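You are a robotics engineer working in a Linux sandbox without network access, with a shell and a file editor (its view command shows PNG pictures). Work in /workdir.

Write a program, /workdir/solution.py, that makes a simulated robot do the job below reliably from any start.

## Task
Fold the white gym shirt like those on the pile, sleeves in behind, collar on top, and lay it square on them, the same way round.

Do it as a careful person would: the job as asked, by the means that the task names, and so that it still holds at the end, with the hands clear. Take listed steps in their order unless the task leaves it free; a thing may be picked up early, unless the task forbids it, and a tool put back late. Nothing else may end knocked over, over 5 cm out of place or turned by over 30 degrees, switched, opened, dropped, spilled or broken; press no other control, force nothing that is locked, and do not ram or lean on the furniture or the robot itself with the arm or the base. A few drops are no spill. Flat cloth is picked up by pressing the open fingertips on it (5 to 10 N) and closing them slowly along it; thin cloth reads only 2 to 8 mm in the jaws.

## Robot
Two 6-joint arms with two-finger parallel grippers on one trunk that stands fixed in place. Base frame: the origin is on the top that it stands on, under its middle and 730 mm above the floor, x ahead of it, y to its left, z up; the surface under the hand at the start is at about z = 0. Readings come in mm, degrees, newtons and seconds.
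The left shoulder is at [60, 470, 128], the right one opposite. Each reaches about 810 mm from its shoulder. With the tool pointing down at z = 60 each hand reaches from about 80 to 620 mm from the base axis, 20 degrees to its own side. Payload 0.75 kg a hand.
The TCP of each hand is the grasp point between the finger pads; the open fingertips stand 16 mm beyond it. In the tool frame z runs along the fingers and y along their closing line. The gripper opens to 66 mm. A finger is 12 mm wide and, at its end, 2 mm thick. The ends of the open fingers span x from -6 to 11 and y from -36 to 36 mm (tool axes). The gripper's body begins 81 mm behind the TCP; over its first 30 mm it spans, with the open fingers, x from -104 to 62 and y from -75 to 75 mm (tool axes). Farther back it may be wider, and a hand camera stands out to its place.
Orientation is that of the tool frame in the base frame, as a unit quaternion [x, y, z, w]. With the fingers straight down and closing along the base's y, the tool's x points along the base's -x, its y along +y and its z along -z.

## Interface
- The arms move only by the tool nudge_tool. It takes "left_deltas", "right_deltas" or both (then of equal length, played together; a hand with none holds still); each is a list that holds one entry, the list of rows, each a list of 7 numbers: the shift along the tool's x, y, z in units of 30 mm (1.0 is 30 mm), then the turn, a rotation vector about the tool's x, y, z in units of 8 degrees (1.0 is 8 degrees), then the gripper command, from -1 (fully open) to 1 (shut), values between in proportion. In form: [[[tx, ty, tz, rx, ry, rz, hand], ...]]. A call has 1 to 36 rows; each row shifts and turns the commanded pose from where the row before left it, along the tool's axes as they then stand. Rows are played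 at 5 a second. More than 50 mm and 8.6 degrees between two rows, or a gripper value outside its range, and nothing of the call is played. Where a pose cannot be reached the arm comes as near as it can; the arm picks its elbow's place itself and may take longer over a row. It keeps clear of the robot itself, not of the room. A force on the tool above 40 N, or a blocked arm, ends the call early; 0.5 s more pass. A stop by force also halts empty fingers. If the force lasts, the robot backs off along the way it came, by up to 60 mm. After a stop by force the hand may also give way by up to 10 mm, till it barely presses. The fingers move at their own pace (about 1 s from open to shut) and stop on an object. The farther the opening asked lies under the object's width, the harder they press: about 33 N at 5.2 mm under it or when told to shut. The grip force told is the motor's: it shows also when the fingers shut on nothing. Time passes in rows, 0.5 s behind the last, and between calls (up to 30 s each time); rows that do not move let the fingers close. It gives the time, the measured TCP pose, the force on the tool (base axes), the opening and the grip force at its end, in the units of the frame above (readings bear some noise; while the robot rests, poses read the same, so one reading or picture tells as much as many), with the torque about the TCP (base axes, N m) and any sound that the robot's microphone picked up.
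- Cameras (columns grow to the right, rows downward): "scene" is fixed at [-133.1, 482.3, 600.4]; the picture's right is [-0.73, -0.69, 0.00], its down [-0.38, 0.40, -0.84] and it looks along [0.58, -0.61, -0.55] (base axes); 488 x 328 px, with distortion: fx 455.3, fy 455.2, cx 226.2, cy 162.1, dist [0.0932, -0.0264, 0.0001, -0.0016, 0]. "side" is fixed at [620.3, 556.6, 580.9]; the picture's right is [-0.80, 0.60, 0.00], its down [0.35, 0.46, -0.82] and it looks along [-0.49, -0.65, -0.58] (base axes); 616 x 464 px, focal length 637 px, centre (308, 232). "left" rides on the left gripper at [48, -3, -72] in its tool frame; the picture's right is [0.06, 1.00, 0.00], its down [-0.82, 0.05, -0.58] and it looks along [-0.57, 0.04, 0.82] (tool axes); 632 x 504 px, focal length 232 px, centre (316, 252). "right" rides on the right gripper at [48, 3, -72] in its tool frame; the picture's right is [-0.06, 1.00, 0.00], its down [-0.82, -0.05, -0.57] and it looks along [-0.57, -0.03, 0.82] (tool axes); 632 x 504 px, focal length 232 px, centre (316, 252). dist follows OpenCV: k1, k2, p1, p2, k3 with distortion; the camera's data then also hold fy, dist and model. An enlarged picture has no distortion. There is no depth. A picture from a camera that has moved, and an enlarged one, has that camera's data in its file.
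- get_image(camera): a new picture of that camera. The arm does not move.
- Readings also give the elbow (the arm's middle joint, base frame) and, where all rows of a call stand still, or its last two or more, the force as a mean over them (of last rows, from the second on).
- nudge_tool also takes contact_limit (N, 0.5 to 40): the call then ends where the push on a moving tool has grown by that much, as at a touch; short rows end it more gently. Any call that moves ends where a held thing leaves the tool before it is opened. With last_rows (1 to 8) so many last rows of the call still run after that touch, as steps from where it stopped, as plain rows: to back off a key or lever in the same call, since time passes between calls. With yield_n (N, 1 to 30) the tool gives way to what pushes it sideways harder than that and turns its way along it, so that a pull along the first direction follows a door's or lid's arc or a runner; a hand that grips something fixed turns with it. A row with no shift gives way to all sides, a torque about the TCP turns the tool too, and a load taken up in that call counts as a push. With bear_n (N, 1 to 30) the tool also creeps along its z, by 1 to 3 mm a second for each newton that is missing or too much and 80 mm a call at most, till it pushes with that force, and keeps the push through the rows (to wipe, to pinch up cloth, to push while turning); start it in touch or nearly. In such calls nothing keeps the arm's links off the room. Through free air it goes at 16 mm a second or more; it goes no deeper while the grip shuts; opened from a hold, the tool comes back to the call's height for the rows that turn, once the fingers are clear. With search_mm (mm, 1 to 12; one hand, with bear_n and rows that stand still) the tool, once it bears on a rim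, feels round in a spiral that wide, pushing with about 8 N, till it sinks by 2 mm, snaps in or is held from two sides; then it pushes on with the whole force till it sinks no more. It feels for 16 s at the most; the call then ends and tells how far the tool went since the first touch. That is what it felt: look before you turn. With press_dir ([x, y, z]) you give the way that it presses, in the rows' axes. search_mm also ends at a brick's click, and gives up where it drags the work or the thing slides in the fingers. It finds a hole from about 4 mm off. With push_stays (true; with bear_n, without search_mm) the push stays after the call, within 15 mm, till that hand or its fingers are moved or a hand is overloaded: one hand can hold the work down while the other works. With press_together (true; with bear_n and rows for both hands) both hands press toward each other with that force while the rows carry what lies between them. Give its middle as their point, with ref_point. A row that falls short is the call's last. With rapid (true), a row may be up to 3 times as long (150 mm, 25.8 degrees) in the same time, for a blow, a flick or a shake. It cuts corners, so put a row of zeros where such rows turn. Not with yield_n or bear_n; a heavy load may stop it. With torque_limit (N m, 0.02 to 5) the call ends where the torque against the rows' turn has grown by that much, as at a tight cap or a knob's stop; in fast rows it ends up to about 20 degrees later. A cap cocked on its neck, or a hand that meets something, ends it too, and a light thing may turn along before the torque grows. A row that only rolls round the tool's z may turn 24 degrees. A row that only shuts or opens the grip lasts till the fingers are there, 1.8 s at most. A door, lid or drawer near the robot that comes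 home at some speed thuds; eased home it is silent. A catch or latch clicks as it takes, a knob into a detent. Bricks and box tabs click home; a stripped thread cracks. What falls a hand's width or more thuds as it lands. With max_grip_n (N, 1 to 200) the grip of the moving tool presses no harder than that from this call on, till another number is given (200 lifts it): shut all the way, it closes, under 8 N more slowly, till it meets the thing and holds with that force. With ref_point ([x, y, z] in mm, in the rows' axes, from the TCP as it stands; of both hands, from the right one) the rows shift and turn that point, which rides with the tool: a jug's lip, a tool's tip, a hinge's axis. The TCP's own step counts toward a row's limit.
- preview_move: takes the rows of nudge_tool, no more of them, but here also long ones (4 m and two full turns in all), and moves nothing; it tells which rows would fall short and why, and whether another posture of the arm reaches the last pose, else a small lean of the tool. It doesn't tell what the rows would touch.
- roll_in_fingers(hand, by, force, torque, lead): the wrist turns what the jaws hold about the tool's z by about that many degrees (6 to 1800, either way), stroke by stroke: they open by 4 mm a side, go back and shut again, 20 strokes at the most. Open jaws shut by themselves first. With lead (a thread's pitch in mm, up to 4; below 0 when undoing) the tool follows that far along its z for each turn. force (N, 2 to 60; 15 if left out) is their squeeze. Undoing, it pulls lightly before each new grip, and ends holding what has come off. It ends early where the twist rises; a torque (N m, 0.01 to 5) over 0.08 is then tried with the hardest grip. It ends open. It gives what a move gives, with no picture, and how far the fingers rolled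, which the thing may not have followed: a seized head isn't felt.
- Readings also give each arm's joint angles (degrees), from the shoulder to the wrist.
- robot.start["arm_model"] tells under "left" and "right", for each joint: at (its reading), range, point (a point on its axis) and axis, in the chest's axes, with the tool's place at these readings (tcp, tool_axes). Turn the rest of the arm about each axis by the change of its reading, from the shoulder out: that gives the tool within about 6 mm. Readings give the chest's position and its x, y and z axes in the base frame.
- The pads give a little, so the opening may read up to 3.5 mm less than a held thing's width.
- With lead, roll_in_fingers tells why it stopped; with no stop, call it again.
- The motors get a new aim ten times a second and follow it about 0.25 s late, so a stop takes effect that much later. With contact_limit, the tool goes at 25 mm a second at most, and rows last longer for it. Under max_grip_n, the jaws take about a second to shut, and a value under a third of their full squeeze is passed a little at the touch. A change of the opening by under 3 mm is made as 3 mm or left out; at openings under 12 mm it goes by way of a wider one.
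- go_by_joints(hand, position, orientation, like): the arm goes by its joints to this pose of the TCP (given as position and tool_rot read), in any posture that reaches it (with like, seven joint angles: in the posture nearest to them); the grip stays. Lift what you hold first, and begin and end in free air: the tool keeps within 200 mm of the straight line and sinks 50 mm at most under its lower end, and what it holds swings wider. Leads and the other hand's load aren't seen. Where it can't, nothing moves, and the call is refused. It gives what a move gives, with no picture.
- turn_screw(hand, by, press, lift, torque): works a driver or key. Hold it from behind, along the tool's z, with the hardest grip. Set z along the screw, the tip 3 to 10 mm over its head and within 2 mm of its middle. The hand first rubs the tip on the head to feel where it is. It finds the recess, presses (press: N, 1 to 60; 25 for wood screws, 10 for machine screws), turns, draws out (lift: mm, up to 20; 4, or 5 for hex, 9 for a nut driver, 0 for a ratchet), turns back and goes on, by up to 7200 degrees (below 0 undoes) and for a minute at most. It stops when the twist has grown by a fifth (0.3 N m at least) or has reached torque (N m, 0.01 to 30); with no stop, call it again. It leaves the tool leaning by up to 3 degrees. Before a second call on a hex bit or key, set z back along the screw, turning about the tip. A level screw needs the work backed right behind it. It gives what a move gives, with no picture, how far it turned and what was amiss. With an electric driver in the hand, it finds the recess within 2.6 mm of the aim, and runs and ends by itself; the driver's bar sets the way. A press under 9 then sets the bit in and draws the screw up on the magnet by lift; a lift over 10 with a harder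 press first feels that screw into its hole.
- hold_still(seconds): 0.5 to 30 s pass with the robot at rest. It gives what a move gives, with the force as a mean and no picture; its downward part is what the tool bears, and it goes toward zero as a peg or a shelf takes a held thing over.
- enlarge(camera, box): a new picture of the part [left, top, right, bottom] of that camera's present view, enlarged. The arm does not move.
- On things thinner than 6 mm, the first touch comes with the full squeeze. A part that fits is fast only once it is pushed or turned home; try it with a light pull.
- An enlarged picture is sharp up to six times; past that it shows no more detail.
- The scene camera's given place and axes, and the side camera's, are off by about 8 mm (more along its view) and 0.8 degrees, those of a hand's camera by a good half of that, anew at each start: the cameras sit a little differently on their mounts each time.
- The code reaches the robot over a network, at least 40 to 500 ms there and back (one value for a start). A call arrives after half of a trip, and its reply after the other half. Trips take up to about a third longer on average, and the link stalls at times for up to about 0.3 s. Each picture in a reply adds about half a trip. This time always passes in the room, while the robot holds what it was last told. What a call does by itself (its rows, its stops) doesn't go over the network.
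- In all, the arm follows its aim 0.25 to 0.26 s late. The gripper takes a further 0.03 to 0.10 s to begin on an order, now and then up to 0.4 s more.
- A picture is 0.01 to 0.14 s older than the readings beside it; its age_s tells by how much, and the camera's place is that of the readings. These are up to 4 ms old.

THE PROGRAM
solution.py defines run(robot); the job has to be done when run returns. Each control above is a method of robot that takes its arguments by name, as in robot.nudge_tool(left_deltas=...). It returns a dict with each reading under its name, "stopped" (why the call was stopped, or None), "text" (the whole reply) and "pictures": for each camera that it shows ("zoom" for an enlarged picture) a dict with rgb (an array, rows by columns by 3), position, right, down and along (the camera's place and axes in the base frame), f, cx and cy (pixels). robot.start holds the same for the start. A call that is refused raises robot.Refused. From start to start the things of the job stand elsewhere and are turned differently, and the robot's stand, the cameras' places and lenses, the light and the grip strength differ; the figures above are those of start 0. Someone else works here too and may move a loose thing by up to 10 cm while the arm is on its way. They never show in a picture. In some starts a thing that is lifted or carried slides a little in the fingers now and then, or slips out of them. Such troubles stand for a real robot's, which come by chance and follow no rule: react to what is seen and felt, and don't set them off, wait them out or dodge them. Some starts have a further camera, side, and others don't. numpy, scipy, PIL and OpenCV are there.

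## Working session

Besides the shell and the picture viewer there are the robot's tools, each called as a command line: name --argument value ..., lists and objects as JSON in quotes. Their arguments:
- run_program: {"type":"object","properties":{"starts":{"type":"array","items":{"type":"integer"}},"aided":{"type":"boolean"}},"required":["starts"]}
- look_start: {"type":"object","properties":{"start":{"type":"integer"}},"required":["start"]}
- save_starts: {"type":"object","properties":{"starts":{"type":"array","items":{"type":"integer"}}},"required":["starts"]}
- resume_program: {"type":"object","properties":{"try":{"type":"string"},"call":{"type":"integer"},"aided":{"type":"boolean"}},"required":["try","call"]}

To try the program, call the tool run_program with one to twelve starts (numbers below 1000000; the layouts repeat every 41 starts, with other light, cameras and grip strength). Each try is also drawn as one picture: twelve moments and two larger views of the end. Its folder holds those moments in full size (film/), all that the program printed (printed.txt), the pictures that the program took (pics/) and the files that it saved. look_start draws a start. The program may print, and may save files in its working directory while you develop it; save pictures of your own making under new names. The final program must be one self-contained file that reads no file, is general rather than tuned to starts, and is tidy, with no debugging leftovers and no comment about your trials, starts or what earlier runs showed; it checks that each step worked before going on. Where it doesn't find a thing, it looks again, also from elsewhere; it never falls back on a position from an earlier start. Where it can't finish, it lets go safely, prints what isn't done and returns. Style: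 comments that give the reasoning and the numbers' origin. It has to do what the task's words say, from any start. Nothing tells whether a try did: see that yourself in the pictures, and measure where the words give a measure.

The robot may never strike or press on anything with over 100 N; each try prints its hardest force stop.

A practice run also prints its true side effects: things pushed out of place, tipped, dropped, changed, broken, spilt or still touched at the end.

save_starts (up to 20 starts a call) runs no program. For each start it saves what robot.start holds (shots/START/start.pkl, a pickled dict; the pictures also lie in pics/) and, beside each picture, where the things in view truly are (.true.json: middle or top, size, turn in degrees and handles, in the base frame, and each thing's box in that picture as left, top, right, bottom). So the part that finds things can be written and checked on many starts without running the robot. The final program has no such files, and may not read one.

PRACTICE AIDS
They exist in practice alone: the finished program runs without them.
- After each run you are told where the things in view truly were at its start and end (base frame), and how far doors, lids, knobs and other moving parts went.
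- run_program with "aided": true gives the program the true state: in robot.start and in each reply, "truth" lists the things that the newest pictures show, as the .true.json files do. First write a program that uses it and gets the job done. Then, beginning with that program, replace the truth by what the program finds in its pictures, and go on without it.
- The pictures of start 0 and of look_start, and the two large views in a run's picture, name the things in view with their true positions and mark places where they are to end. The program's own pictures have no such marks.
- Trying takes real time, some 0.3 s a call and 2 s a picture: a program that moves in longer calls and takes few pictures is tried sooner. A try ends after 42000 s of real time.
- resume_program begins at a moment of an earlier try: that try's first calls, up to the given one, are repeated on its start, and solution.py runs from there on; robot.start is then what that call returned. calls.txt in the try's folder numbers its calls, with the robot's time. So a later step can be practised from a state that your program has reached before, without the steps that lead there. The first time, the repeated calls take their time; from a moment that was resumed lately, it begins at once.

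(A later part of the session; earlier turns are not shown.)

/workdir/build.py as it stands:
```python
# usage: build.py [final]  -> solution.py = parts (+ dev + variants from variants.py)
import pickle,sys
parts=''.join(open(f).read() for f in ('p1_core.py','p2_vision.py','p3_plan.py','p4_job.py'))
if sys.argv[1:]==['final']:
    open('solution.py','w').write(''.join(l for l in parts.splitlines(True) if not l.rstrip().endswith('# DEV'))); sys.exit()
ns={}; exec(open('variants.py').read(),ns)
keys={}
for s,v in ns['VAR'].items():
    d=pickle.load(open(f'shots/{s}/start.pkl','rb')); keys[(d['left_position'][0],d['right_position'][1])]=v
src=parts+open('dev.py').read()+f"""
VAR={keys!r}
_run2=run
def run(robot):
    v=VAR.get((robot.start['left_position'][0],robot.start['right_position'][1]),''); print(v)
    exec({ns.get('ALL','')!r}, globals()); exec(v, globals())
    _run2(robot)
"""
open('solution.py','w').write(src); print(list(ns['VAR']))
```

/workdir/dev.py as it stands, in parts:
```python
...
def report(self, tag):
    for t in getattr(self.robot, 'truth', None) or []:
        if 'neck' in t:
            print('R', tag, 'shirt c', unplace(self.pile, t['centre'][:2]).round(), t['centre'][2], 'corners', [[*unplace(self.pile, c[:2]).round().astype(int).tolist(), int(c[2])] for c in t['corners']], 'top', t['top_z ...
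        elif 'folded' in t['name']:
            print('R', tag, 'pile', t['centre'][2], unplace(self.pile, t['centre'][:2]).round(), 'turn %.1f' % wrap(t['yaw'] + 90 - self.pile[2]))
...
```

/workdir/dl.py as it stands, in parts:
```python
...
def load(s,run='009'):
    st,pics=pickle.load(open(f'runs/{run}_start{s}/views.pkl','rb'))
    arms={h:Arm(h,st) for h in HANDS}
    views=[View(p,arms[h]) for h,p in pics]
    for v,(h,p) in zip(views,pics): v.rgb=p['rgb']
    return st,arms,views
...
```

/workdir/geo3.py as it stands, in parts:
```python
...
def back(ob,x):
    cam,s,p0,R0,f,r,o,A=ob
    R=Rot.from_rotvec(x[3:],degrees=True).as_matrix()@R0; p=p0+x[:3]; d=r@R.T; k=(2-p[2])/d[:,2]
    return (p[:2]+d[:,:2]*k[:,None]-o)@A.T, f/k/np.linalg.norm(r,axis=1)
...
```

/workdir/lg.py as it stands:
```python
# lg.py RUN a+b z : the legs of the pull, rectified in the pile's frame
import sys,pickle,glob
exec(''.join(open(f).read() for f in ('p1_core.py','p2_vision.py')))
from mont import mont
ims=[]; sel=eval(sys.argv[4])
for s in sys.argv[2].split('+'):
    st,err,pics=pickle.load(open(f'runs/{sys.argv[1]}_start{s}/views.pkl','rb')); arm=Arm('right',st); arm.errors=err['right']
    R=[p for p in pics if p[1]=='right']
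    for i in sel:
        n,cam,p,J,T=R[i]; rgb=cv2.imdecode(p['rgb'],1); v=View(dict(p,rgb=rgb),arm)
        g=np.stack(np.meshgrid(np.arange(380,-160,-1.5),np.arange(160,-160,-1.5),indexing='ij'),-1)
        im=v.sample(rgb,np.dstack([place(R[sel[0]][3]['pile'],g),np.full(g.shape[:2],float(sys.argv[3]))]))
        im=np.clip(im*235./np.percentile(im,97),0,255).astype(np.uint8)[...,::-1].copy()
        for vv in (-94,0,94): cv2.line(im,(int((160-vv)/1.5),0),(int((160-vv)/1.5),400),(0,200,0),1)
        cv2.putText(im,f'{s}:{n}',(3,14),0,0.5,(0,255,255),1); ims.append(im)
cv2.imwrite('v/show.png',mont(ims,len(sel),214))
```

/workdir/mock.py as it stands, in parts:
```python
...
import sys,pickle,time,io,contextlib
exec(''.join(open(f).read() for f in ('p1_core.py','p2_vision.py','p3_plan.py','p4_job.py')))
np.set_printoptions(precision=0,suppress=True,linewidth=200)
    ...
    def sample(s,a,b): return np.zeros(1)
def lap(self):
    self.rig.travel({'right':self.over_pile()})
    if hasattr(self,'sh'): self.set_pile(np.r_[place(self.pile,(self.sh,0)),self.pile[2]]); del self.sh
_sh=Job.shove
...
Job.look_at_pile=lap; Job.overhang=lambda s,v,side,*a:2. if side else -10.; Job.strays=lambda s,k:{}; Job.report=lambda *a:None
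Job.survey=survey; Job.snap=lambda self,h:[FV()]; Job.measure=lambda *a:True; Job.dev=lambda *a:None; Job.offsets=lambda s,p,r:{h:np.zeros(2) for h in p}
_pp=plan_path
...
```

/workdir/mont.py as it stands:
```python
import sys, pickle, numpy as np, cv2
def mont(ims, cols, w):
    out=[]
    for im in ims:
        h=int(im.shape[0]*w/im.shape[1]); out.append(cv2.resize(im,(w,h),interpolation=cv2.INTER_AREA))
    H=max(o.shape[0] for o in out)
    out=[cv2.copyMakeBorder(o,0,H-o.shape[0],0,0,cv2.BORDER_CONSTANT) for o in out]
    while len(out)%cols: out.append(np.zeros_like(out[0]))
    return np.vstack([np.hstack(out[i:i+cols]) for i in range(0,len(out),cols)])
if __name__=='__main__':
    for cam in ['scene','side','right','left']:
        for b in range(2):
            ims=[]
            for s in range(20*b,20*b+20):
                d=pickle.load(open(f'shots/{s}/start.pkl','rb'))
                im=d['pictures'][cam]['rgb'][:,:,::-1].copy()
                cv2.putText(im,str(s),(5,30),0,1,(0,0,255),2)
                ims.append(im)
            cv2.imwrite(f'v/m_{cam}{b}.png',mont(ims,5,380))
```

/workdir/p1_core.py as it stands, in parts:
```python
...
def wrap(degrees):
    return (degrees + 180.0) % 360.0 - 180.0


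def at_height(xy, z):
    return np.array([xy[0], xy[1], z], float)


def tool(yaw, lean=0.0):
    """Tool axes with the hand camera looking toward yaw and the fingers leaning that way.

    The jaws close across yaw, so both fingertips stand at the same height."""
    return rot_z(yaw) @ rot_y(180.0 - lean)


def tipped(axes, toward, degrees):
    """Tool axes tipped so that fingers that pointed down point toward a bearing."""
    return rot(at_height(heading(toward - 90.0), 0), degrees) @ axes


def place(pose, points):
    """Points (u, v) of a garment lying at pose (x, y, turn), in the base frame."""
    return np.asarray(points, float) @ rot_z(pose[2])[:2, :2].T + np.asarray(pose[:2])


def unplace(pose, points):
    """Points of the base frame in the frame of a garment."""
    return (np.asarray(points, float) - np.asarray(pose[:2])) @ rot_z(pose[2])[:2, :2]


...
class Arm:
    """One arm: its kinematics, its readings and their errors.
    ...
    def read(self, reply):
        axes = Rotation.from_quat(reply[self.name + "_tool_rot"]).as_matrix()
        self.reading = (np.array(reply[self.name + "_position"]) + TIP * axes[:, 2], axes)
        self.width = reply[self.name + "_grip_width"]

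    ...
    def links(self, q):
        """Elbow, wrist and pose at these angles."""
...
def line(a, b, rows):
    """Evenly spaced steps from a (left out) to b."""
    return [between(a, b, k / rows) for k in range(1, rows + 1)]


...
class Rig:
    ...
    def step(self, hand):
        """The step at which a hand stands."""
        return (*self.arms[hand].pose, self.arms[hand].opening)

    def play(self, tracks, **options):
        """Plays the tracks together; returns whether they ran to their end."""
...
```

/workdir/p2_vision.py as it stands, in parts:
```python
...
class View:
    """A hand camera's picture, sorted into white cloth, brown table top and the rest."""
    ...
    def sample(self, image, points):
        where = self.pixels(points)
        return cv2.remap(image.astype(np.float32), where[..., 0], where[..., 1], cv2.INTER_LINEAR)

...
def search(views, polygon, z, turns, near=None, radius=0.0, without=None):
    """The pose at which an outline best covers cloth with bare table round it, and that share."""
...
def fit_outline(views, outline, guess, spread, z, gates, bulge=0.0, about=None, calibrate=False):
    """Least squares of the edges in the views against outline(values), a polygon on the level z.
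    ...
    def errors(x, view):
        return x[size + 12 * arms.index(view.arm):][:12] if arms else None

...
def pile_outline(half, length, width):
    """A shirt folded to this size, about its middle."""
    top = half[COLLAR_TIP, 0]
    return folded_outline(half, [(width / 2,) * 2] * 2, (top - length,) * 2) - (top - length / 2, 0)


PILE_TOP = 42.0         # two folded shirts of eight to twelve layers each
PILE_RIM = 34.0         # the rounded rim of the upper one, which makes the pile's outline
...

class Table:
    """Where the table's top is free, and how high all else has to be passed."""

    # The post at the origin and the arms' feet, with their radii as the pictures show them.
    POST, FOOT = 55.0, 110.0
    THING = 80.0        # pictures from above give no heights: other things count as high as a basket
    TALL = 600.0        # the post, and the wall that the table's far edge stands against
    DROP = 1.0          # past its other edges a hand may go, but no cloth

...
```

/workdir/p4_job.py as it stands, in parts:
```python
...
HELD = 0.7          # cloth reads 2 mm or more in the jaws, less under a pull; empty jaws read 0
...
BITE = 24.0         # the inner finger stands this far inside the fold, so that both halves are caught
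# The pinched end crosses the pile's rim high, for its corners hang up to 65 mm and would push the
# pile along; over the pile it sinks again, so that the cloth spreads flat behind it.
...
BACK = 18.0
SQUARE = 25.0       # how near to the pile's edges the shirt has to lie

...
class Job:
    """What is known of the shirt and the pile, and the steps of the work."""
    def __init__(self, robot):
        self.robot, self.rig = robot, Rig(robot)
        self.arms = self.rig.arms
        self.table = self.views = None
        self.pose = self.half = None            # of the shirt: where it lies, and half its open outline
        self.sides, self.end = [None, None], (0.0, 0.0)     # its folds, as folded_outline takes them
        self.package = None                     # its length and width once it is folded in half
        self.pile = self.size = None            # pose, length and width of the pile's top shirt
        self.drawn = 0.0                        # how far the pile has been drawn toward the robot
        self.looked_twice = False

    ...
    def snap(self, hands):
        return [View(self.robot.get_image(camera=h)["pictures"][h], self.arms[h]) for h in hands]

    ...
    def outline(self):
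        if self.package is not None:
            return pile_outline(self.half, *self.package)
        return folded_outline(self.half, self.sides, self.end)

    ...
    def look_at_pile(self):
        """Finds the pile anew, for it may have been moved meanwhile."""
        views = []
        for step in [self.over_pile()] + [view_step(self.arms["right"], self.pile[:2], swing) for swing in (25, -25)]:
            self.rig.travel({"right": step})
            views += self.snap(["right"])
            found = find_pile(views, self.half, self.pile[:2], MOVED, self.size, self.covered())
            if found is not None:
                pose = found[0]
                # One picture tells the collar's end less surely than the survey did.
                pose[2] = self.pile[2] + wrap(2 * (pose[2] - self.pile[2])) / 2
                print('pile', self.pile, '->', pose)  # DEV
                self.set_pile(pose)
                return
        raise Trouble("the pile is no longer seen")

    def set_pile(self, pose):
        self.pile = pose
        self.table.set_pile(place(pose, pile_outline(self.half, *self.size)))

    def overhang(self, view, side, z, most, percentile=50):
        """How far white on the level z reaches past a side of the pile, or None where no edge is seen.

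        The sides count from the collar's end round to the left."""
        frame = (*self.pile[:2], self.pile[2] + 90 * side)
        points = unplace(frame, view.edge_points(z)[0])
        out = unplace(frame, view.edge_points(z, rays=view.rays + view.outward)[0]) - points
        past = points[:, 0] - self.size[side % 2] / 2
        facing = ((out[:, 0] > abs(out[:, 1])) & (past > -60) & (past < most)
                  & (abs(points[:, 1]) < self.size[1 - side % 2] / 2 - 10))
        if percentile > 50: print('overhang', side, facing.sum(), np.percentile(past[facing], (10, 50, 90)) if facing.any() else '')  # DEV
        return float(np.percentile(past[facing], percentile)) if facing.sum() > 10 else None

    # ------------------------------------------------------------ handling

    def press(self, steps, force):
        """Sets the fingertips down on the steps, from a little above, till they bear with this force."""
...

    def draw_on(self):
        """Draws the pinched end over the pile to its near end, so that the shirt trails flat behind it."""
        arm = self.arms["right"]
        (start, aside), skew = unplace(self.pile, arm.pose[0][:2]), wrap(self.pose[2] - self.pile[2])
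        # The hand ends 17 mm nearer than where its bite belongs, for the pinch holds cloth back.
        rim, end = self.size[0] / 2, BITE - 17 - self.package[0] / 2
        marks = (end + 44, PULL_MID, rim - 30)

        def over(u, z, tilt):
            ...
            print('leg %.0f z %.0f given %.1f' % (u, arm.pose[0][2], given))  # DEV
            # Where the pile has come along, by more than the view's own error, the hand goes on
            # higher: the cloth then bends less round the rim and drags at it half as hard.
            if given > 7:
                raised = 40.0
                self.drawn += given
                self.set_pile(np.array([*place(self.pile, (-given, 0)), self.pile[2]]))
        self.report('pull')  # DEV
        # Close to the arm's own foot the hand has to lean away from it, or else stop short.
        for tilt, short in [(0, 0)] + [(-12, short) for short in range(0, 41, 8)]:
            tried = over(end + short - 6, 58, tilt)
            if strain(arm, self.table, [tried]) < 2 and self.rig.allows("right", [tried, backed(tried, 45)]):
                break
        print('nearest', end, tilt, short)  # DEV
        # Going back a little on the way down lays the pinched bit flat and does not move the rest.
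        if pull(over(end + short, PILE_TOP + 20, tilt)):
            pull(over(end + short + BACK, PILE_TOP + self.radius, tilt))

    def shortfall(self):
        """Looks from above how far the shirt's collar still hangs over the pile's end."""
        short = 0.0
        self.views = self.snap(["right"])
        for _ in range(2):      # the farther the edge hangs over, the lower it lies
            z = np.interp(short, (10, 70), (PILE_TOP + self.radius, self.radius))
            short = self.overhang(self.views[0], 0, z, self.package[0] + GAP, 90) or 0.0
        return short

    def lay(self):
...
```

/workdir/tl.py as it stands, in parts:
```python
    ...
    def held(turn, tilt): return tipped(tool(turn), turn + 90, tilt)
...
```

```bash
cd /workdir && cat > t13.py <<'E'
import sys,pickle,glob,re
exec(''.join(open(f).read() for f in ('p1_core.py','p2_vision.py')))
np.set_printoptions(precision=0,suppress=True,linewidth=200)
def shift(before, view, pile, ahead):
    u = np.arange(-190.0, 100.0)
    grid = place(pile, np.stack(np.meshgrid(u, np.arange(-40, 11, 2.0)), -1))
    grid = np.dstack([grid, np.full(grid.shape[:2], PILE_TOP)])
    light = [w.sample(w.light, grid) for w in (before, view)]
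    seen = ndimage.binary_erosion((light[1].min(0) > 0) & (u < ahead), iterations=6)
    then, now = (ndimage.gaussian_filter1d(l.mean(0), 2.5, order=1) for l in light)
    shifts = np.arange(-6, 70)
    c = np.array([np.roll(then, -s)[seen] @ now[seen] / (np.linalg.norm(np.roll(then, -s)[seen]) * np.linalg.norm(now[seen]) + 1e-9) for s in shifts])
    return shifts[c.argmax()], c.max()
for d in sorted(glob.glob(f'runs/{sys.argv[1]}_*')):
    st,err,pics=pickle.load(open(f'{d}/views.pkl','rb')); arm=Arm('right',st); arm.errors=err['right']
    V=lambda p:View(dict(p[2],rgb=cv2.imdecode(p[2]['rgb'],1)),arm); P={p[0]:p for p in pics}
    L=open(d+'/log.txt').read().split('\n'); legs=[(int(re.search(r'#(\d+)',L[i-1]).group(1))) for i,l in enumerate(L) if l.startswith('leg')]
    if not legs: continue
    R=[p for p in pics if p[1]=='right' and p[0]<legs[0]]; ref=V(R[-2]); J=R[-1][3]; pile=J['pile']; out=[]; tails=[]
    for n in legs:
        v=V(P[n]); tip=unplace(pile,arm.links(v.angles+arm.errors[:6])[2][0][:2])
        out.append('%d(%.1f)'%shift(ref,v,pile,tip[0]-20))
        if tip[0]>40:
            guess=np.r_[place(pile,(tip[0]+J['package'][0]/2-45,0)),pile[2]]
            spot=place(guess,(J['package'][0]/2-10,0))
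            pose,b=fit_outline([v],lambda p:place(p,pile_outline(J['half'],*J['package'])),guess,np.array([30,30,10.]),6.,(25,16,10,6,5),6.,(spot,110))
            tails.append('%s %.0f° %.1f'%(unplace(pile,place(pose,(J['package'][0]/2-20,0)))-(tip[0],0),wrap(pose[2]-pile[2]),b))
    print(d[14:].ljust(7),*out,'|',*tails,sep=' ')
E
python3 t13.py 042
```

```text
156187  -4(0.9) -2(1.0) 0(1.0) 0(1.0) 1(1.0) 2(1.0) 0(1.0) 3(1.0) | [151. -11.] 7° 0.7 [154. -11.] 7° 0.7 [155. -10.] 7° 0.7 [169. -10.] 6° 0.7
214815  -4(0.9) -2(1.0) -1(1.0) -1(1.0) 0(1.0) 9(1.0) 9(1.0) | [147.   4.] 8° 0.8 [148.   3.] 6° 0.8 [161.   4.] 4° 0.7 [174.   2.] 2° 0.6
335362  -4(0.9) -2(1.0) -1(1.0) -1(1.0) -1(1.0) 1(1.0) 0(1.0) 2(1.0) | [151. -16.] -4° 0.9 [152. -14.] -4° 1.0 [159. -12.] -4° 0.9 [172. -15.] -2° 0.8
338673  -4(0.9) -2(1.0) -1(1.0) -1(1.0) 0(1.0) 10(1.0) 10(1.0) 13(1.0) | [153.  -5.] 0° 1.0 [158.  -3.] 1° 1.0 [165.   2.] 2° 1.0 [181.   3.] 2° 0.8
347270  -2(0.9) 0(1.0) 1(1.0) 1(1.0) 1(1.0) 8(1.0) 20(0.9) 28(1.0) | [162.   3.] 5° 1.0 [160.   2.] 3° 1.0 [170.   4.] 2° 0.9 [182.   6.] 1° 0.8
43057   -5(0.9) -3(1.0) -2(0.9) -2(1.0) -1(1.0) 0(1.0) -1(1.0) 2(1.0) | [151. -23.] -7° 0.8 [155. -21.] -10° 1.0 [162. -22.] -10° 1.0 [177. -14.] -5° 0.6
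485770  -3(0.9) -1(1.0) 0(1.0) -1(1.0) 1(1.0) 17(1.0) 19(1.0) 23(1.0) | [157.  -4.] -1° 1.0 [162.  -4.] -1° 0.9 [171.  -2.] -1° 0.8 [185.  -3.] -1° 0.7
503581  -5(0.9) -3(1.0) -2(1.0) -3(0.9) 6(1.0) 24(1.0) 49(1.0) | [152.   5.] 3° 0.8 [155.   8.] 2° 0.7 [164.  13.] -5° 0.7 [177.  11.] -4° 0.5
629648  -5(0.9) -4(1.0) -4(1.0) -2(1.0) 9(1.0) 30(1.0) 56(1.0) | [153.  -7.] -1° 1.0 [158.  -7.] -2° 1.0 [169.  -5.] 0° 0.9
634292  -5(0.9) -3(1.0) -2(1.0) -2(1.0) -1(1.0) 0(1.0) -1(1.0) 2(1.0) | [155. -15.] 3° 0.9 [159. -17.] 2° 0.9 [164. -20.] -1° 0.9 [180. -10.] -6° 0.7
716192  -4(0.9) -1(0.9) -1(1.0) -1(1.0) 0(1.0) 2(1.0) 1(1.0) 3(1.0) | [153.  -6.] -1° 1.0 [157.  -6.] -2° 0.9 [163.  -1.] -0° 1.0 [177.   1.] 2° 0.7
73774   -4(0.9) -2(1.0) -1(1.0) -1(1.0) -1(1.0) 1(1.0) -1(1.0) 2(1.0) | [148.  10.] 5° 0.9 [152.   8.] 3° 0.9 [159.   6.] 0° 0.9 [173.   1.] -4° 0.8
```

```bash
cd /workdir && python3 - <<'E'
s=open('p4_job.py').read()
def sub(a,b):
    global s
    assert s.count(a)==1,(s.count(a),a); s=s.replace(a,b)
a=s.index("# The pinched end crosses the pile's rim high"); b=s.index("SQUARE = ")
s=s[:a]+'''# The pinched end goes over the pile this high, for its corners hang up to 65 mm, and cloth that is
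# bent sharply round the pile's rim drags the pile along.
PULL_Z = 108.0
LEG = 30.0          # after each such way the pile is checked
BACK = 14.0
TWIST = 0.0
STEER = 0.0
'''+s[b:]
a=s.index("    def draw_on(self)"); b=s.index("        # Close to the arm's own foot")
s=s[:a]+'''    def follow_pile(self, shift):
        """Notes that the pile has come this far toward the robot, if that is more than a view's own error."""
        if shift > 6:
            self.drawn += shift
            self.set_pile(np.array([*place(self.pile, (-shift, 0)), self.pile[2]]))
        return shift > 6

    def trail(self, view, u):
        """How far to the left the collar of the trailing shirt is set to land, with the hand at u."""
        guess = np.array([*place(self.pile, (u + self.package[0] / 2 - 45, 0)), self.pile[2]])
        collar = (self.package[0] / 2 - 20, 0)
        pose, borne = fit_outline([view], lambda p: place(p, self.outline()), guess, np.array([30.0, 30, 10]),
                                  6.0, (25, 16, 10, 6, 5), 6.0, (place(guess, collar), 110))
        print('   trail %.0f %.0f %.1f' % (unplace(self.pile, place(pose, collar))[1], wrap(pose[2] - self.pile[2]), borne))  # DEV
        return unplace(self.pile, place(pose, collar))[1] + wrap(pose[2] - self.pile[2]) + 6 if borne > 0.6 else 0.0

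    def draw_on(self):
        """Draws the pinched end over the pile to its near end, so that the shirt trails flat behind it."""
        arm = self.arms["right"]
        (start, aside), skew = unplace(self.pile, arm.pose[0][:2]), wrap(self.pose[2] - self.pile[2])
        # The hand ends 17 mm nearer than where its bite belongs, for the pinch holds cloth back.
        end = BITE - 17 - self.package[0] / 2

        def over(u, z, tilt):
            """The hand comes into line with the pile by degrees; its fingers trail by tilt."""
            left = np.interp(start - u, (25, 145), (1, 0))
            turn = self.pile[2] + left * skew + TWIST * np.interp(start - u, (60, 90), (0, 1))
            v = 6 + left * (aside - 6) + STEER * np.interp(u, (end + 10, end + 70, start - 110, start - 60), (0.2, 1, 1, 0))
            return at_height(place(self.pile, (u, v)), z), tipped(tool(turn + 90), turn, tilt), 0.0

        def pull(u, z, tilt):
            """Goes at 28 mm a row at most, too slowly to billow the cloth; returns whether it is still held."""
            here, there = self.rig.step("right"), over(u, z, tilt)
            self.rig.play({"right": line(here, there, int(np.linalg.norm(there[0] - here[0]) / 28) + 1)})
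            return arm.width >= HELD

        # The first lift has a call of its own, which takes up the slack left from pressing.
        if not pull(start - 12, 85, 8):
            return
        height = PULL_Z
        for u in np.linspace(start, end + 45, int((start - end - 30) / LEG) + 1)[1:]:
            if not pull(u, height, 18):
                return
            view = self.snap(["right"])[0]
            if u > 40: self.trail(view, u)  # DEV
            shift = top_shift(*self.pile_seen, view, self.pile, u - 20)
            print('leg %.0f z %.0f given %.1f' % (u, arm.pose[0][2], shift))  # DEV
            if self.follow_pile(shift):
                height = min(height + 20, PULL_Z + 40)
        self.report('pull')  # DEV
'''+s[b:]
sub('''        if pull(over(end + short, PILE_TOP + 20, tilt)):
            pull(over(end + short + BACK, PILE_TOP + self.radius, tilt))''','''        if pull(end + short, PILE_TOP + 20, tilt):
            pull(end + short + BACK, PILE_TOP + self.radius, tilt)''')
sub('''                self.set_pile(pose)
                return
''','''                self.set_pile(pose)
                self.pile_seen = (views[0], pose)
                return
''')
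sub('''        self.drawn = 0.0 ''','''        self.pile_seen = None                   # the last view of its bare top, and its pose then
        self.drawn = 0.0 ''')
sub('''        self.views = self.snap(["right"])
        for _ in range(2):      # the farther''','''        self.views = self.snap(["right"])
        # The shirt was let go at the pile's near end, so white well beyond that is the pile itself.
        beyond_end = self.overhang(self.views[0], 2, PILE_RIM, 150) or 0.0
        if beyond_end > 20:
            self.follow_pile(beyond_end)
        for _ in range(2):      # the farther''')
open('p4_job.py','w').write(s)
s=open('p2_vision.py').read()
sub('''class Table:''','''def top_shift(view_before, pose_before, view, pose, free_to):
    """How far the pile lies short of pose, toward its folded end, by the print and the edges on its top.

    The brightness along it, up to u = free_to, is compared with that in an earlier view."""
    u, shifts = np.arange(-190.0, 100.0), np.arange(-6, 70)
    strip = np.stack(np.meshgrid(u, np.arange(-40, 11, 2.0)), -1)     # the part that no finger hides
    lights = [w.sample(w.light, np.dstack([place(p, strip), np.full(strip.shape[:2], PILE_TOP)]))
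              for w, p in ((view_before, pose_before), (view, pose))]
    seen = ndimage.binary_erosion((lights[1].min(0) > 0) & (u < free_to), iterations=6)
    before, now = (ndimage.gaussian_filter1d(light.mean(0), 2.5, order=1) for light in lights)
    moved = np.array([np.roll(before, -shift)[seen] for shift in shifts])
    match = moved @ now[seen] / (np.linalg.norm(moved, axis=1) * np.linalg.norm(now[seen]) + 1e-9)
    return float(shifts[match.argmax()]) if match.max() > 0.7 else 0.0


class Table:''')
s=s.replace("else None\n\n\n\ndef folded","else None\n\n\ndef folded")
open('p2_vision.py','w').write(s)
s=open('mock.py').read()
sub("Job.survey=survey;","top_shift=lambda *a:0.; Job.trail=lambda *a:0.; Job.survey=survey;")
sub("def lap(self):\n","def lap(self):\n    self.pile_seen=(0,0)\n")
open('mock.py','w').write(s)
E
timeout 500 python3 mock.py 11,19,32 2>&1 | grep -E "==|!!|Not|Trace|Err|cpu|lies|leg" | cut -c1-200 | tr '\n' '|'; python3 -c "
import random; random.seed(6)
print([l+41*random.randrange(100,20000) for l in (25,26,28,31,33,35,37,38,39,32)])"
```

```text
== 11|   !! call rows 10 slack -0 19 gap 368 handgap 162 head 65 post 312 t=47|   !! call rows 2 slack -1 16 gap 369 handgap 164 head 23 post 293 t=48|leg 131 z 108 given 0.0|leg 99 z 108 given 0.0|leg 67 z 108 given 0.0|leg 35 z 108 given 0.0|leg 3 z 108 given 0.0|leg -29 z 108 given 0.0|leg -61 z 108 given 0.0|The shirt lies folded on the pile.|cpu 2.3 sim 152|== 19|leg 138 z 108 given 0.0|leg 109 z 108 given 0.0|leg 81 z 108 given 0.0|leg 53 z 108 given 0.0|leg 24 z 108 given 0.0|leg -4 z 108 given 0.0|leg -33 z 108 given 0.0|leg -61 z 108 given 0.0|The shirt lies folded on the pile.|cpu 2.3 sim 153|== 32|leg 137 z 108 given 0.0|leg 108 z 108 given 0.0|leg 80 z 108 given 0.0|leg 52 z 108 given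 0.0|leg 23 z 108 given 0.0|leg -5 z 108 given 0.0|leg -33 z 108 given 0.0|leg -61 z 108 given 0.0|The shirt lies folded on the pile.|cpu 2.3 sim 164|[775007, 112366, 655741, 355583, 53579, 4709, 199707, 792035, 635908, 505439]
```

```bash
cd /workdir && cat > variants.py <<'E'
S=[775007, 112366, 655741, 355583, 53579, 4709, 199707, 792035, 635908, 505439]
VAR={s:['TWIST=15.','TWIST=-15.','STEER=25.','STEER=-25.','pass'][i%5] for i,s in enumerate(S)}
E
```

```text
(no output)
```

save_starts --starts '[775007,112366,655741,355583,53579,4709,199707,792035,635908,505439]'

```text
shots/775007: start.pkl, pics/000_scene.true.json, pics/000_right.true.json, pics/000_left.true.json, pics/000_side.true.json
shots/112366: start.pkl, pics/000_scene.true.json, pics/000_right.true.json, pics/000_left.true.json, pics/000_side.true.json
shots/655741: start.pkl, pics/000_scene.true.json, pics/000_right.true.json, pics/000_left.true.json, pics/000_side.true.json
shots/355583: start.pkl, pics/000_scene.true.json, pics/000_right.true.json, pics/000_left.true.json, pics/000_side.true.json
shots/53579: start.pkl, pics/000_scene.true.json, pics/000_right.true.json, pics/000_left.true.json, pics/000_side.true.json
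shots/4709: start.pkl, pics/000_scene.true.json, pics/000_right.true.json, pics/000_left.true.json, pics/000_side.true.json
shots/199707: start.pkl, pics/000_scene.true.json, pics/000_right.true.json, pics/000_left.true.json, pics/000_side.true.json
shots/792035: start.pkl, pics/000_scene.true.json, pics/000_right.true.json, pics/000_left.true.json, pics/000_side.true.json
shots/635908: start.pkl, pics/000_scene.true.json, pics/000_right.true.json, pics/000_left.true.json, pics/000_side.true.json
shots/505439: start.pkl, pics/000_scene.true.json, pics/000_right.true.json, pics/000_left.true.json, pics/000_side.true.json
```

```bash
cd /workdir && python3 build.py
```

```text
[775007, 112366, 655741, 355583, 53579, 4709, 199707, 792035, 635908, 505439]
```

run_program --starts '[775007,112366,655741,355583,53579,4709,199707,792035,635908,505439,629648,503581]' --aided true

```text
start 775007: the program ran to its end; ended at 185 s after 127 calls; force stops 0; side effects: none; picture: runs/044_start775007/film.png
truly, at the start (base frame, mm): white gym shirt middle [362.0, 65.0, 2.0], its own corners (two of the hem, then the upper outer ends) [[82.0, 11.0, 2.0], [221.0, 313.0, 2.0], [571.0, 247.0, 3.0], [360.0, -212.0, 3.0]], the middle of its top edge [546.0, -19.0, 2.0], 100% lying open; folded gym shirt middle [321.0, -415.0, 31.0], turned -108.0 degrees; folded gym shirt middle [327.0, -424.0, 10.0], turned -111.0 degrees; peg basket middle [362.0, 470.0, 35.0], turned -90.0 degrees
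truly, at the end (base frame, mm): white gym shirt middle [320.0, -400.0, 52.0], its own corners (two of the hem, then the upper outer ends) [[410.0, -380.0, 51.0], [383.0, -463.0, 51.0], [353.0, -361.0, 50.0], [347.0, -461.0, 55.0]], the middle of its top edge [443.0, -419.0, 39.0], 30% lying open; peg basket middle [362.0, 470.0, 35.0], turned -90.0 degrees; folded gym shirt middle [319.0, -414.0, 31.0], turned -108.0 degrees; folded gym shirt middle [327.0, -424.0, 10.0], turned -111.0 degrees
TWIST=15.

start 112366: the program ran to its end; ended at 165 s after 120 calls; force stops 0; side effects: none; picture: runs/044_start112366/film.png
truly, at the start (base frame, mm): white gym shirt middle [456.0, 48.0, 2.0], its own corners (two of the hem, then the upper outer ends) [[231.0, -127.0, 2.0], [218.0, 206.0, 2.0], [561.0, 305.0, 3.0], [581.0, -200.0, 3.0]], the middle of its top edge [659.0, 56.0, 2.0], 100% lying open; folded gym shirt middle [398.0, -356.0, 31.0], turned -99.0 degrees; folded gym shirt middle [406.0, -371.0, 10.0], turned -102.0 degrees; peg basket middle [362.0, 520.0, 35.0], turned -90.0 degrees
truly, at the end (base frame, mm): white gym shirt middle [386.0, -363.0, 54.0], its own corners (two of the hem, then the upper outer ends) [[474.0, -356.0, 51.0], [459.0, -420.0, 50.0], [432.0, -334.0, 51.0], [405.0, -423.0, 54.0]], the middle of its top edge [488.0, -377.0, 43.0], 27% lying open; folded gym shirt middle [398.0, -356.0, 31.0], turned -99.0 degrees; folded gym shirt middle [406.0, -371.0, 10.0], turned -102.0 degrees
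TWIST=-15.

start 655741: the program ran to its end; ended at 168 s after 119 calls; force stops 0; side effects: none; picture: runs/044_start655741/film.png
truly, at the start (base frame, mm): white gym shirt middle [404.0, 129.0, 2.0], its own corners (two of the hem, then the upper outer ends) [[210.0, -80.0, 2.0], [144.0, 247.0, 2.0], [467.0, 399.0, 3.0], [566.0, -95.0, 3.0]], the middle of its top edge [603.0, 169.0, 2.0], 100% lying open; peg basket middle [362.0, 520.0, 35.0], turned -90.0 degrees; folded gym shirt middle [211.0, -249.0, 31.0], turned -77.0 degrees; folded gym shirt middle [225.0, -248.0, 10.0], turned -79.0 degrees
truly, at the end (base frame, mm): white gym shirt middle [205.0, -231.0, 54.0], its own corners (two of the hem, then the upper outer ends) [[275.0, -172.0, 52.0], [296.0, -243.0, 57.0], [223.0, -240.0, 47.0], [258.0, -258.0, 55.0]], the middle of its top edge [308.0, -202.0, 43.0], 27% lying open; folded gym shirt middle [209.0, -250.0, 31.0], turned -75.0 degrees; folded gym shirt middle [225.0, -248.0, 10.0], turned -79.0 degrees; peg basket middle [362.0, 520.0, 35.0], turned -90.0 degrees
STEER=25.

start 355583: the program ran to its end; ended at 184 s after 121 calls; force stops 0; side effects: none; picture: runs/044_start355583/film.png
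truly, at the start (base frame, mm): white gym shirt middle [421.0, 177.0, 2.0], its own corners (two of the hem, then the upper outer ends) [[168.0, 45.0, 2.0], [216.0, 375.0, 2.0], [571.0, 411.0, 3.0], [499.0, -89.0, 3.0]], the middle of its top edge [622.0, 148.0, 2.0], 100% lying open; peg basket middle [362.0, 570.0, 35.0], turned -90.0 degrees; folded gym shirt middle [396.0, -267.0, 31.0], turned -108.0 degrees; folded gym shirt middle [402.0, -277.0, 10.0], turned -110.0 degrees
truly, at the end (base frame, mm): white gym shirt middle [387.0, -278.0, 53.0], its own corners (two of the hem, then the upper outer ends) [[493.0, -276.0, 51.0], [452.0, -357.0, 52.0], [413.0, -253.0, 46.0], [400.0, -336.0, 55.0]], the middle of its top edge [493.0, -309.0, 43.0], 28% lying open; folded gym shirt middle [396.0, -267.0, 31.0], turned -108.0 degrees; folded gym shirt middle [402.0, -277.0, 10.0], turned -110.0 degrees
STEER=-25.

start 53579: the program ran to its end; ended at 197 s after 148 calls; force stops 0; side effects: none; picture: runs/044_start53579/film.png
truly, at the start (base frame, mm): white gym shirt middle [332.0, 103.0, 2.0], its own corners (two of the hem, then the upper outer ends) [[63.0, 8.0, 2.0], [156.0, 328.0, 2.0], [513.0, 314.0, 3.0], [372.0, -171.0, 3.0]], the middle of its top edge [527.0, 47.0, 2.0], 100% lying open; folded gym shirt middle [288.0, -297.0, 31.0], turned -81.0 degrees; folded gym shirt middle [301.0, -297.0, 10.0], turned -83.0 degrees; peg basket middle [362.0, 520.0, 35.0], turned -90.0 degrees
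truly, at the end (base frame, mm): white gym shirt middle [240.0, -296.0, 55.0], its own corners (two of the hem, then the upper outer ends) [[326.0, -237.0, 51.0], [338.0, -302.0, 52.0], [285.0, -230.0, 52.0], [280.0, -332.0, 55.0]], the middle of its top edge [332.0, -284.0, 48.0], 25% lying open; folded gym shirt middle [244.0, -306.0, 31.0], turned -74.0 degrees; folded gym shirt middle [265.0, -303.0, 10.0], turned -76.0 degrees; peg basket middle [362.0, 520.0, 35.0], turned -90.0 degrees
pass

start 4709: the program ran to its end; ended at 155 s after 119 calls; force stops 0; side effects: none; picture: runs/044_start4709/film.png
truly, at the start (base frame, mm): white gym shirt middle [365.0, 84.0, 2.0], its own corners (two of the hem, then the upper outer ends) [[169.0, -123.0, 2.0], [106.0, 204.0, 2.0], [430.0, 354.0, 3.0], [525.0, -142.0, 3.0]], the middle of its top edge [564.0, 123.0, 2.0], 100% lying open; folded gym shirt middle [386.0, -349.0, 31.0], turned -83.0 degrees; folded gym shirt middle [400.0, -351.0, 10.0], turned -86.0 degrees; peg basket middle [362.0, 520.0, 35.0], turned -90.0 degrees
truly, at the end (base frame, mm): white gym shirt middle [384.0, -338.0, 54.0], its own corners (two of the hem, then the upper outer ends) [[467.0, -283.0, 52.0], [471.0, -349.0, 49.0], [400.0, -338.0, 46.0], [432.0, -382.0, 58.0]], the middle of its top edge [484.0, -307.0, 45.0], 27% lying open; folded gym shirt middle [386.0, -349.0, 31.0], turned -83.0 degrees; folded gym shirt middle [400.0, -351.0, 10.0], turned -86.0 degrees; peg basket middle [362.0, 520.0, 35.0], turned -90.0 degrees
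TWIST=15.

start 199707: the program ran to its end; ended at 198 s after 128 calls; force stops 0; side effects: none; picture: runs/044_start199707/film.png
truly, at the start (base frame, mm): white gym shirt middle [435.0, 48.0, 2.0], its own corners (two of the hem, then the upper outer ends) [[192.0, -101.0, 2.0], [216.0, 231.0, 2.0], [567.0, 292.0, 3.0], [532.0, -211.0, 3.0]], the middle of its top edge [637.0, 34.0, 2.0], 100% lying open; folded gym shirt middle [191.0, -239.0, 31.0], turned -98.0 degrees; folded gym shirt middle [199.0, -254.0, 10.0], turned -101.0 degrees; peg basket middle [362.0, 520.0, 35.0], turned -90.0 degrees
truly, at the end (base frame, mm): white gym shirt middle [181.0, -239.0, 54.0], its own corners (two of the hem, then the upper outer ends) [[268.0, -214.0, 52.0], [251.0, -296.0, 50.0], [223.0, -201.0, 52.0], [212.0, -291.0, 55.0]], the middle of its top edge [291.0, -277.0, 43.0], 28% lying open; folded gym shirt middle [191.0, -239.0, 31.0], turned -98.0 degrees; folded gym shirt middle [199.0, -254.0, 10.0], turned -101.0 degrees; peg basket middle [362.0, 520.0, 35.0], turned -90.0 degrees
TWIST=-15.

start 792035: the program ran to its end; ended at 165 s after 121 calls; force stops 0; side effects: none; picture: runs/044_start792035/film.png
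truly, at the start (base frame, mm): white gym shirt middle [416.0, 43.0, 2.0], its own corners (two of the hem, then the upper outer ends) [[193.0, -134.0, 2.0], [177.0, 199.0, 2.0], [519.0, 301.0, 3.0], [543.0, -203.0, 3.0]], the middle of its top edge [619.0, 53.0, 2.0], 100% lying open; folded gym shirt middle [287.0, -295.0, 31.0], turned -95.0 degrees; folded gym shirt middle [297.0, -308.0, 10.0], turned -98.0 degrees; peg basket middle [362.0, 520.0, 35.0], turned -90.0 degrees
truly, at the end (base frame, mm): white gym shirt middle [287.0, -271.0, 52.0], its own corners (two of the hem, then the upper outer ends) [[376.0, -229.0, 54.0], [377.0, -313.0, 50.0], [319.0, -224.0, 50.0], [329.0, -317.0, 55.0]], the middle of its top edge [399.0, -248.0, 43.0], 28% lying open; folded gym shirt middle [287.0, -295.0, 31.0], turned -95.0 degrees; folded gym shirt middle [297.0, -308.0, 10.0], turned -98.0 degrees; peg basket middle [362.0, 520.0, 35.0], turned -90.0 degrees
STEER=25.

start 635908: the program ran to its end; ended at 191 s after 121 calls; force stops 0; side effects: none; picture: runs/044_start635908/film.png
truly, at the start (base frame, mm): white gym shirt middle [401.0, 69.0, 2.0], its own corners (two of the hem, then the upper outer ends) [[178.0, -109.0, 2.0], [161.0, 224.0, 2.0], [503.0, 327.0, 3.0], [529.0, -177.0, 3.0]], the middle of its top edge [604.0, 80.0, 2.0], 100% lying open; folded gym shirt middle [321.0, -321.0, 31.0], turned -92.0 degrees; folded gym shirt middle [331.0, -331.0, 10.0], turned -94.0 degrees; peg basket middle [312.0, 470.0, 35.0], turned -90.0 degrees
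truly, at the end (base frame, mm): white gym shirt middle [310.0, -343.0, 52.0], its own corners (two of the hem, then the upper outer ends) [[407.0, -317.0, 52.0], [378.0, -404.0, 50.0], [364.0, -303.0, 51.0], [337.0, -397.0, 55.0]], the middle of its top edge [420.0, -373.0, 43.0], 28% lying open; folded gym shirt middle [320.0, -321.0, 31.0], turned -92.0 degrees; peg basket middle [312.0, 470.0, 35.0], turned -90.0 degrees; folded gym shirt middle [331.0, -331.0, 10.0], turned -94.0 degrees
STEER=-25.

start 505439: the program ran to its end; ended at 184 s after 121 calls; force stops 0; side effects: none; picture: runs/044_start505439/film.png
truly, at the start (base frame, mm): white gym shirt middle [380.0, 185.0, 2.0], its own corners (two of the hem, then the upper outer ends) [[195.0, -33.0, 2.0], [115.0, 290.0, 2.0], [431.0, 457.0, 3.0], [552.0, -33.0, 3.0]], the middle of its top edge [577.0, 233.0, 2.0], 100% lying open; folded gym shirt middle [168.0, -194.0, 31.0], turned -120.0 degrees; folded gym shirt middle [171.0, -202.0, 10.0], turned -122.0 degrees; peg basket middle [312.0, 570.0, 35.0], turned -90.0 degrees
truly, at the end (base frame, mm): white gym shirt middle [160.0, -188.0, 53.0], its own corners (two of the hem, then the upper outer ends) [[270.0, -177.0, 47.0], [200.0, -271.0, 51.0], [214.0, -171.0, 48.0], [173.0, -246.0, 55.0]], the middle of its top edge [255.0, -256.0, 43.0], 30% lying open; folded gym shirt middle [168.0, -194.0, 31.0], turned -120.0 degrees; folded gym shirt middle [171.0, -202.0, 10.0], turned -122.0 degrees; peg basket middle [312.0, 570.0, 35.0], turned -90.0 degrees
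pass

start 629648: the program ran to its end; ended at 164 s after 118 calls; force stops 0; side effects: none; picture: runs/044_start629648/film.png
truly, at the start (base frame, mm): white gym shirt middle [416.0, 111.0, 2.0], its own corners (two of the hem, then the upper outer ends) [[136.0, 55.0, 2.0], [273.0, 359.0, 2.0], [624.0, 294.0, 3.0], [416.0, -166.0, 3.0]], the middle of its top edge [600.0, 28.0, 2.0], 100% lying open; folded gym shirt middle [178.0, -245.0, 31.0], turned -94.0 degrees; folded gym shirt middle [188.0, -257.0, 10.0], turned -97.0 degrees; peg basket middle [362.0, 520.0, 35.0], turned -90.0 degrees
truly, at the end (base frame, mm): white gym shirt middle [174.0, -245.0, 54.0], its own corners (two of the hem, then the upper outer ends) [[268.0, -213.0, 50.0], [251.0, -306.0, 52.0], [219.0, -203.0, 51.0], [186.0, -271.0, 51.0]], the middle of its top edge [286.0, -264.0, 43.0], 27% lying open; folded gym shirt middle [178.0, -245.0, 31.0], turned -94.0 degrees; folded gym shirt middle [188.0, -257.0, 10.0], turned -97.0 degrees; peg basket middle [362.0, 520.0, 35.0], turned -90.0 degrees

start 503581: the program ran to its end; ended at 160 s after 120 calls; force stops 0; side effects: none; picture: runs/044_start503581/film.png
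truly, at the start (base frame, mm): white gym shirt middle [371.0, 116.0, 2.0], its own corners (two of the hem, then the upper outer ends) [[114.0, -8.0, 2.0], [172.0, 320.0, 2.0], [528.0, 345.0, 3.0], [440.0, -153.0, 3.0]], the middle of its top edge [571.0, 81.0, 2.0], 100% lying open; peg basket middle [362.0, 570.0, 35.0], turned -90.0 degrees; folded gym shirt middle [211.0, -263.0, 31.0], turned -104.0 degrees; folded gym shirt middle [218.0, -275.0, 10.0], turned -106.0 degrees
truly, at the end (base frame, mm): white gym shirt middle [205.0, -252.0, 52.0], its own corners (two of the hem, then the upper outer ends) [[294.0, -229.0, 51.0], [270.0, -312.0, 49.0], [249.0, -210.0, 51.0], [236.0, -304.0, 54.0]], the middle of its top edge [324.0, -284.0, 42.0], 30% lying open; folded gym shirt middle [211.0, -263.0, 31.0], turned -104.0 degrees; folded gym shirt middle [218.0, -275.0, 10.0], turned -106.0 degrees; peg basket middle [362.0, 570.0, 35.0], turned -90.0 degrees
```

```bash
cd /workdir; cat > ls.sh <<'E'
#!/bin/bash
cd /workdir; for d in runs/$1_*; do echo "${d#runs/$1_start} $(head -1 $d/printed.txt) $(grep -E '^(leg|   trail|nearest|short|Not done|AGAIN|no shove|shove|PINCH|tuck|R end shirt)|stopped:' $d/log.txt | sed -e 's/^leg.*given //' -e 's/   trail /t/' -e 's/\(\.[0-9]\)[0-9]*/\1/g' -e 's/\.0\b//g' -e "s/PINCH\|'left':\|'right':\|[{},]\|R end shirt\|corners\|nearest -[0-9.]*//g" -e 's/  */ /g' -e 's/^ //' | tr '\n' '|')"; done
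E
chmod +x ls.sh; ./ls.sh 044; python3 fv.py 044
```

```text
112366 TWIST=-15. 3 3.5|3.2 3.8|3.8 4.5|3.5|t-8 -4 1|-5|t-6 -3 0.9|-3|t-7 -1 1|-2|t-15 -6 0.8|-1|-1|0|0|2|0 0|short -4|c [-6. -7.] 54 [[-91 85 64] [-114 -73 45] [89 -106 53] [110 59 51]] top 80 neck [97. -4.] 43|
199707 TWIST=-15. 1.9 4.6|1.9|2.2|3.2 3.5|4.1 2.7|3.2|t-6 -6 0.7|-4|t6 -2 1|-2|t-0 -1 1|-1|-1|1|0|2|0 0|short 1.1|c [-15. -3.] 54 [[-111 87 54] [-124 -77 47] [88 -106 55] [99 81 47]] top 75 neck [100. -23.] 43|
355583 STEER=-25. 3 4.2|3.8 2.8|2.2 3.5|3.8|t8 5 0.7|-4|t9 3 0.8|-3|t-6 3 0.8|-2|t-4 3 0.7|-2|-1|-2|-1|1|0 0|short 0|c [-11. -16.] 53 [[-103 81 51] [-118 -92 43] [86 -109 56] [97 73 59]] top 76 neck [ 99. -12.] 43|Not done: leaving it square on the pile and what follows it: it reaches 25 mm past an edge of the pile|
4709 TWIST=15. 3 3.5|3 3|4.3 4.1|3.5|t4 7 0.9|-4|t5 6 0.9|-2|t13 2 0.9|-3|t16 6 0.8|-2|-3|0|2|0 0|short 8.3|c [-3. 10.] 54 [[83 114 50] [-110 88 46] [-88 -83 57] [110 -68 62]] top 78 neck [100. 29.] 45|Not done: leaving it square on the pile and what follows it: it reaches 28 mm past an edge of the pile|
503581  2.8 3.8|3 3.5|3.1 3.1|3.4|t-9 -2 0.8|-6|t-6 -1 0.8|-4|t1 1 0.9|-3|t3 0 0.8|-3|-2|-1|-1|2|0 0|short 12|c [-10. 6.] 52 [[-114 93 49] [-111 -78 54] [105 -84 56] [102 100 54]] top 74 neck [114. 3.] 42|
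505439 pass 2.9 4.7|2.9 3.2|3.2 3.6|3.6|t-16 -6 0.8|-2|t-14 -5 0.8|-1|t-13 -5 0.8|0|0|1|0|3|-12 0|short 1.8|c [-14. -1.] 53 [[-115 89 50] [-121 -85 55] [88 -103 47] [93 88 52]] top 74 neck [102. -11.] 43|
53579 pass 1.9 4.3|2.2|2.9 4.3|3.6 3.6|3.6|t-2 1 0.8|-4|t-4 -1 0.8|-2|t-2 -1 0.7|-1|-1|-1|2|11|0 0|short 50.1|0|0|4.3|3|0 0|short -3.8|no shove|c [-4. 9.] 55 [[83 109 50] [-114 79 48] [-85 -85 54] [96 -72 52]] top 89 neck [88. 8.] 48|
629648  2.5 3.2|2.9 3.6|4.4 4.2|3.6|t-5 1 1|-5|t-7 -1 1|-4|t-9 -2 1|-3|-2|-2|0|2|0 0|short 4.3|c [-9. -1.] 54 [[-102 87 62] [-114 -74 58] [85 -104 59] [85 97 42]] top 78 neck [105. -12.] 43|
635908 STEER=-25. 2.5 3.7|3.5 3.9|4.1 4.4|3.7|t-8 -1 1|-5|t-9 -2 1|-3|t-10 2 1|-2|t-17 4 1|-3|-2|-2|0|2|0 0|short 1.2|c [-15. -24.] 52 [[-100 78 62] [-127 -91 62] [70 -137 38] [106 48 59]] top 74 neck [ 96. -51.] 43|Not done: leaving it square on the pile and what follows it: it reaches 33 mm past an edge of the pile|
655741 STEER=25. 2.7 3.2|3.4 3.2|4.2 4.6|3.6|t-6 2 0.9|-2|t-7 1 0.9|0|t-4 -6 0.9|0|0|0|0|5|0 0|short 6.9|c [-6. 22.] 54 [[82 126 50] [-119 94 60] [-88 -73 64] [107 -66 55]] top 80 neck [101. 27.] 43|Not done: leaving it square on the pile and what follows it: it reaches 34 mm past an edge of the pile|
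775007 TWIST=15. 2.9 4.2|2.6 3.7|1.8 3.7|4.8|2.9|t1 -1 1|-3|t1 -1 1|0|t2 -1 1|0|t10 2 0.9|0|1|0|3|5|0 0|short 11.6|c [-11. 17.] 52 [[-122 95 46] [-104 -78 55] [111 -55 50] [92 120 53]] top 72 neck [112. 38.] 39|Not done: leaving it square on the pile and what follows it: it reaches 29 mm past an edge of the pile|
792035 STEER=25. 2.6 3.5|2.9 3.5|3.5 3.7|3.7|t3 1 1|-3|t4 1 1|-1|t14 -1 0.9|-1|t14 -0 0.8|0|1|0|2|3|0 0|short 11.1|c [-12. 25.] 52 [[73 135 54] [-128 95 52] [-96 -75 64] [108 -43 56]] top 78 neck [97. 59.] 43|Not done: leaving it square on the pile and what follows it: it reaches 43 mm past an edge of the pile|
```

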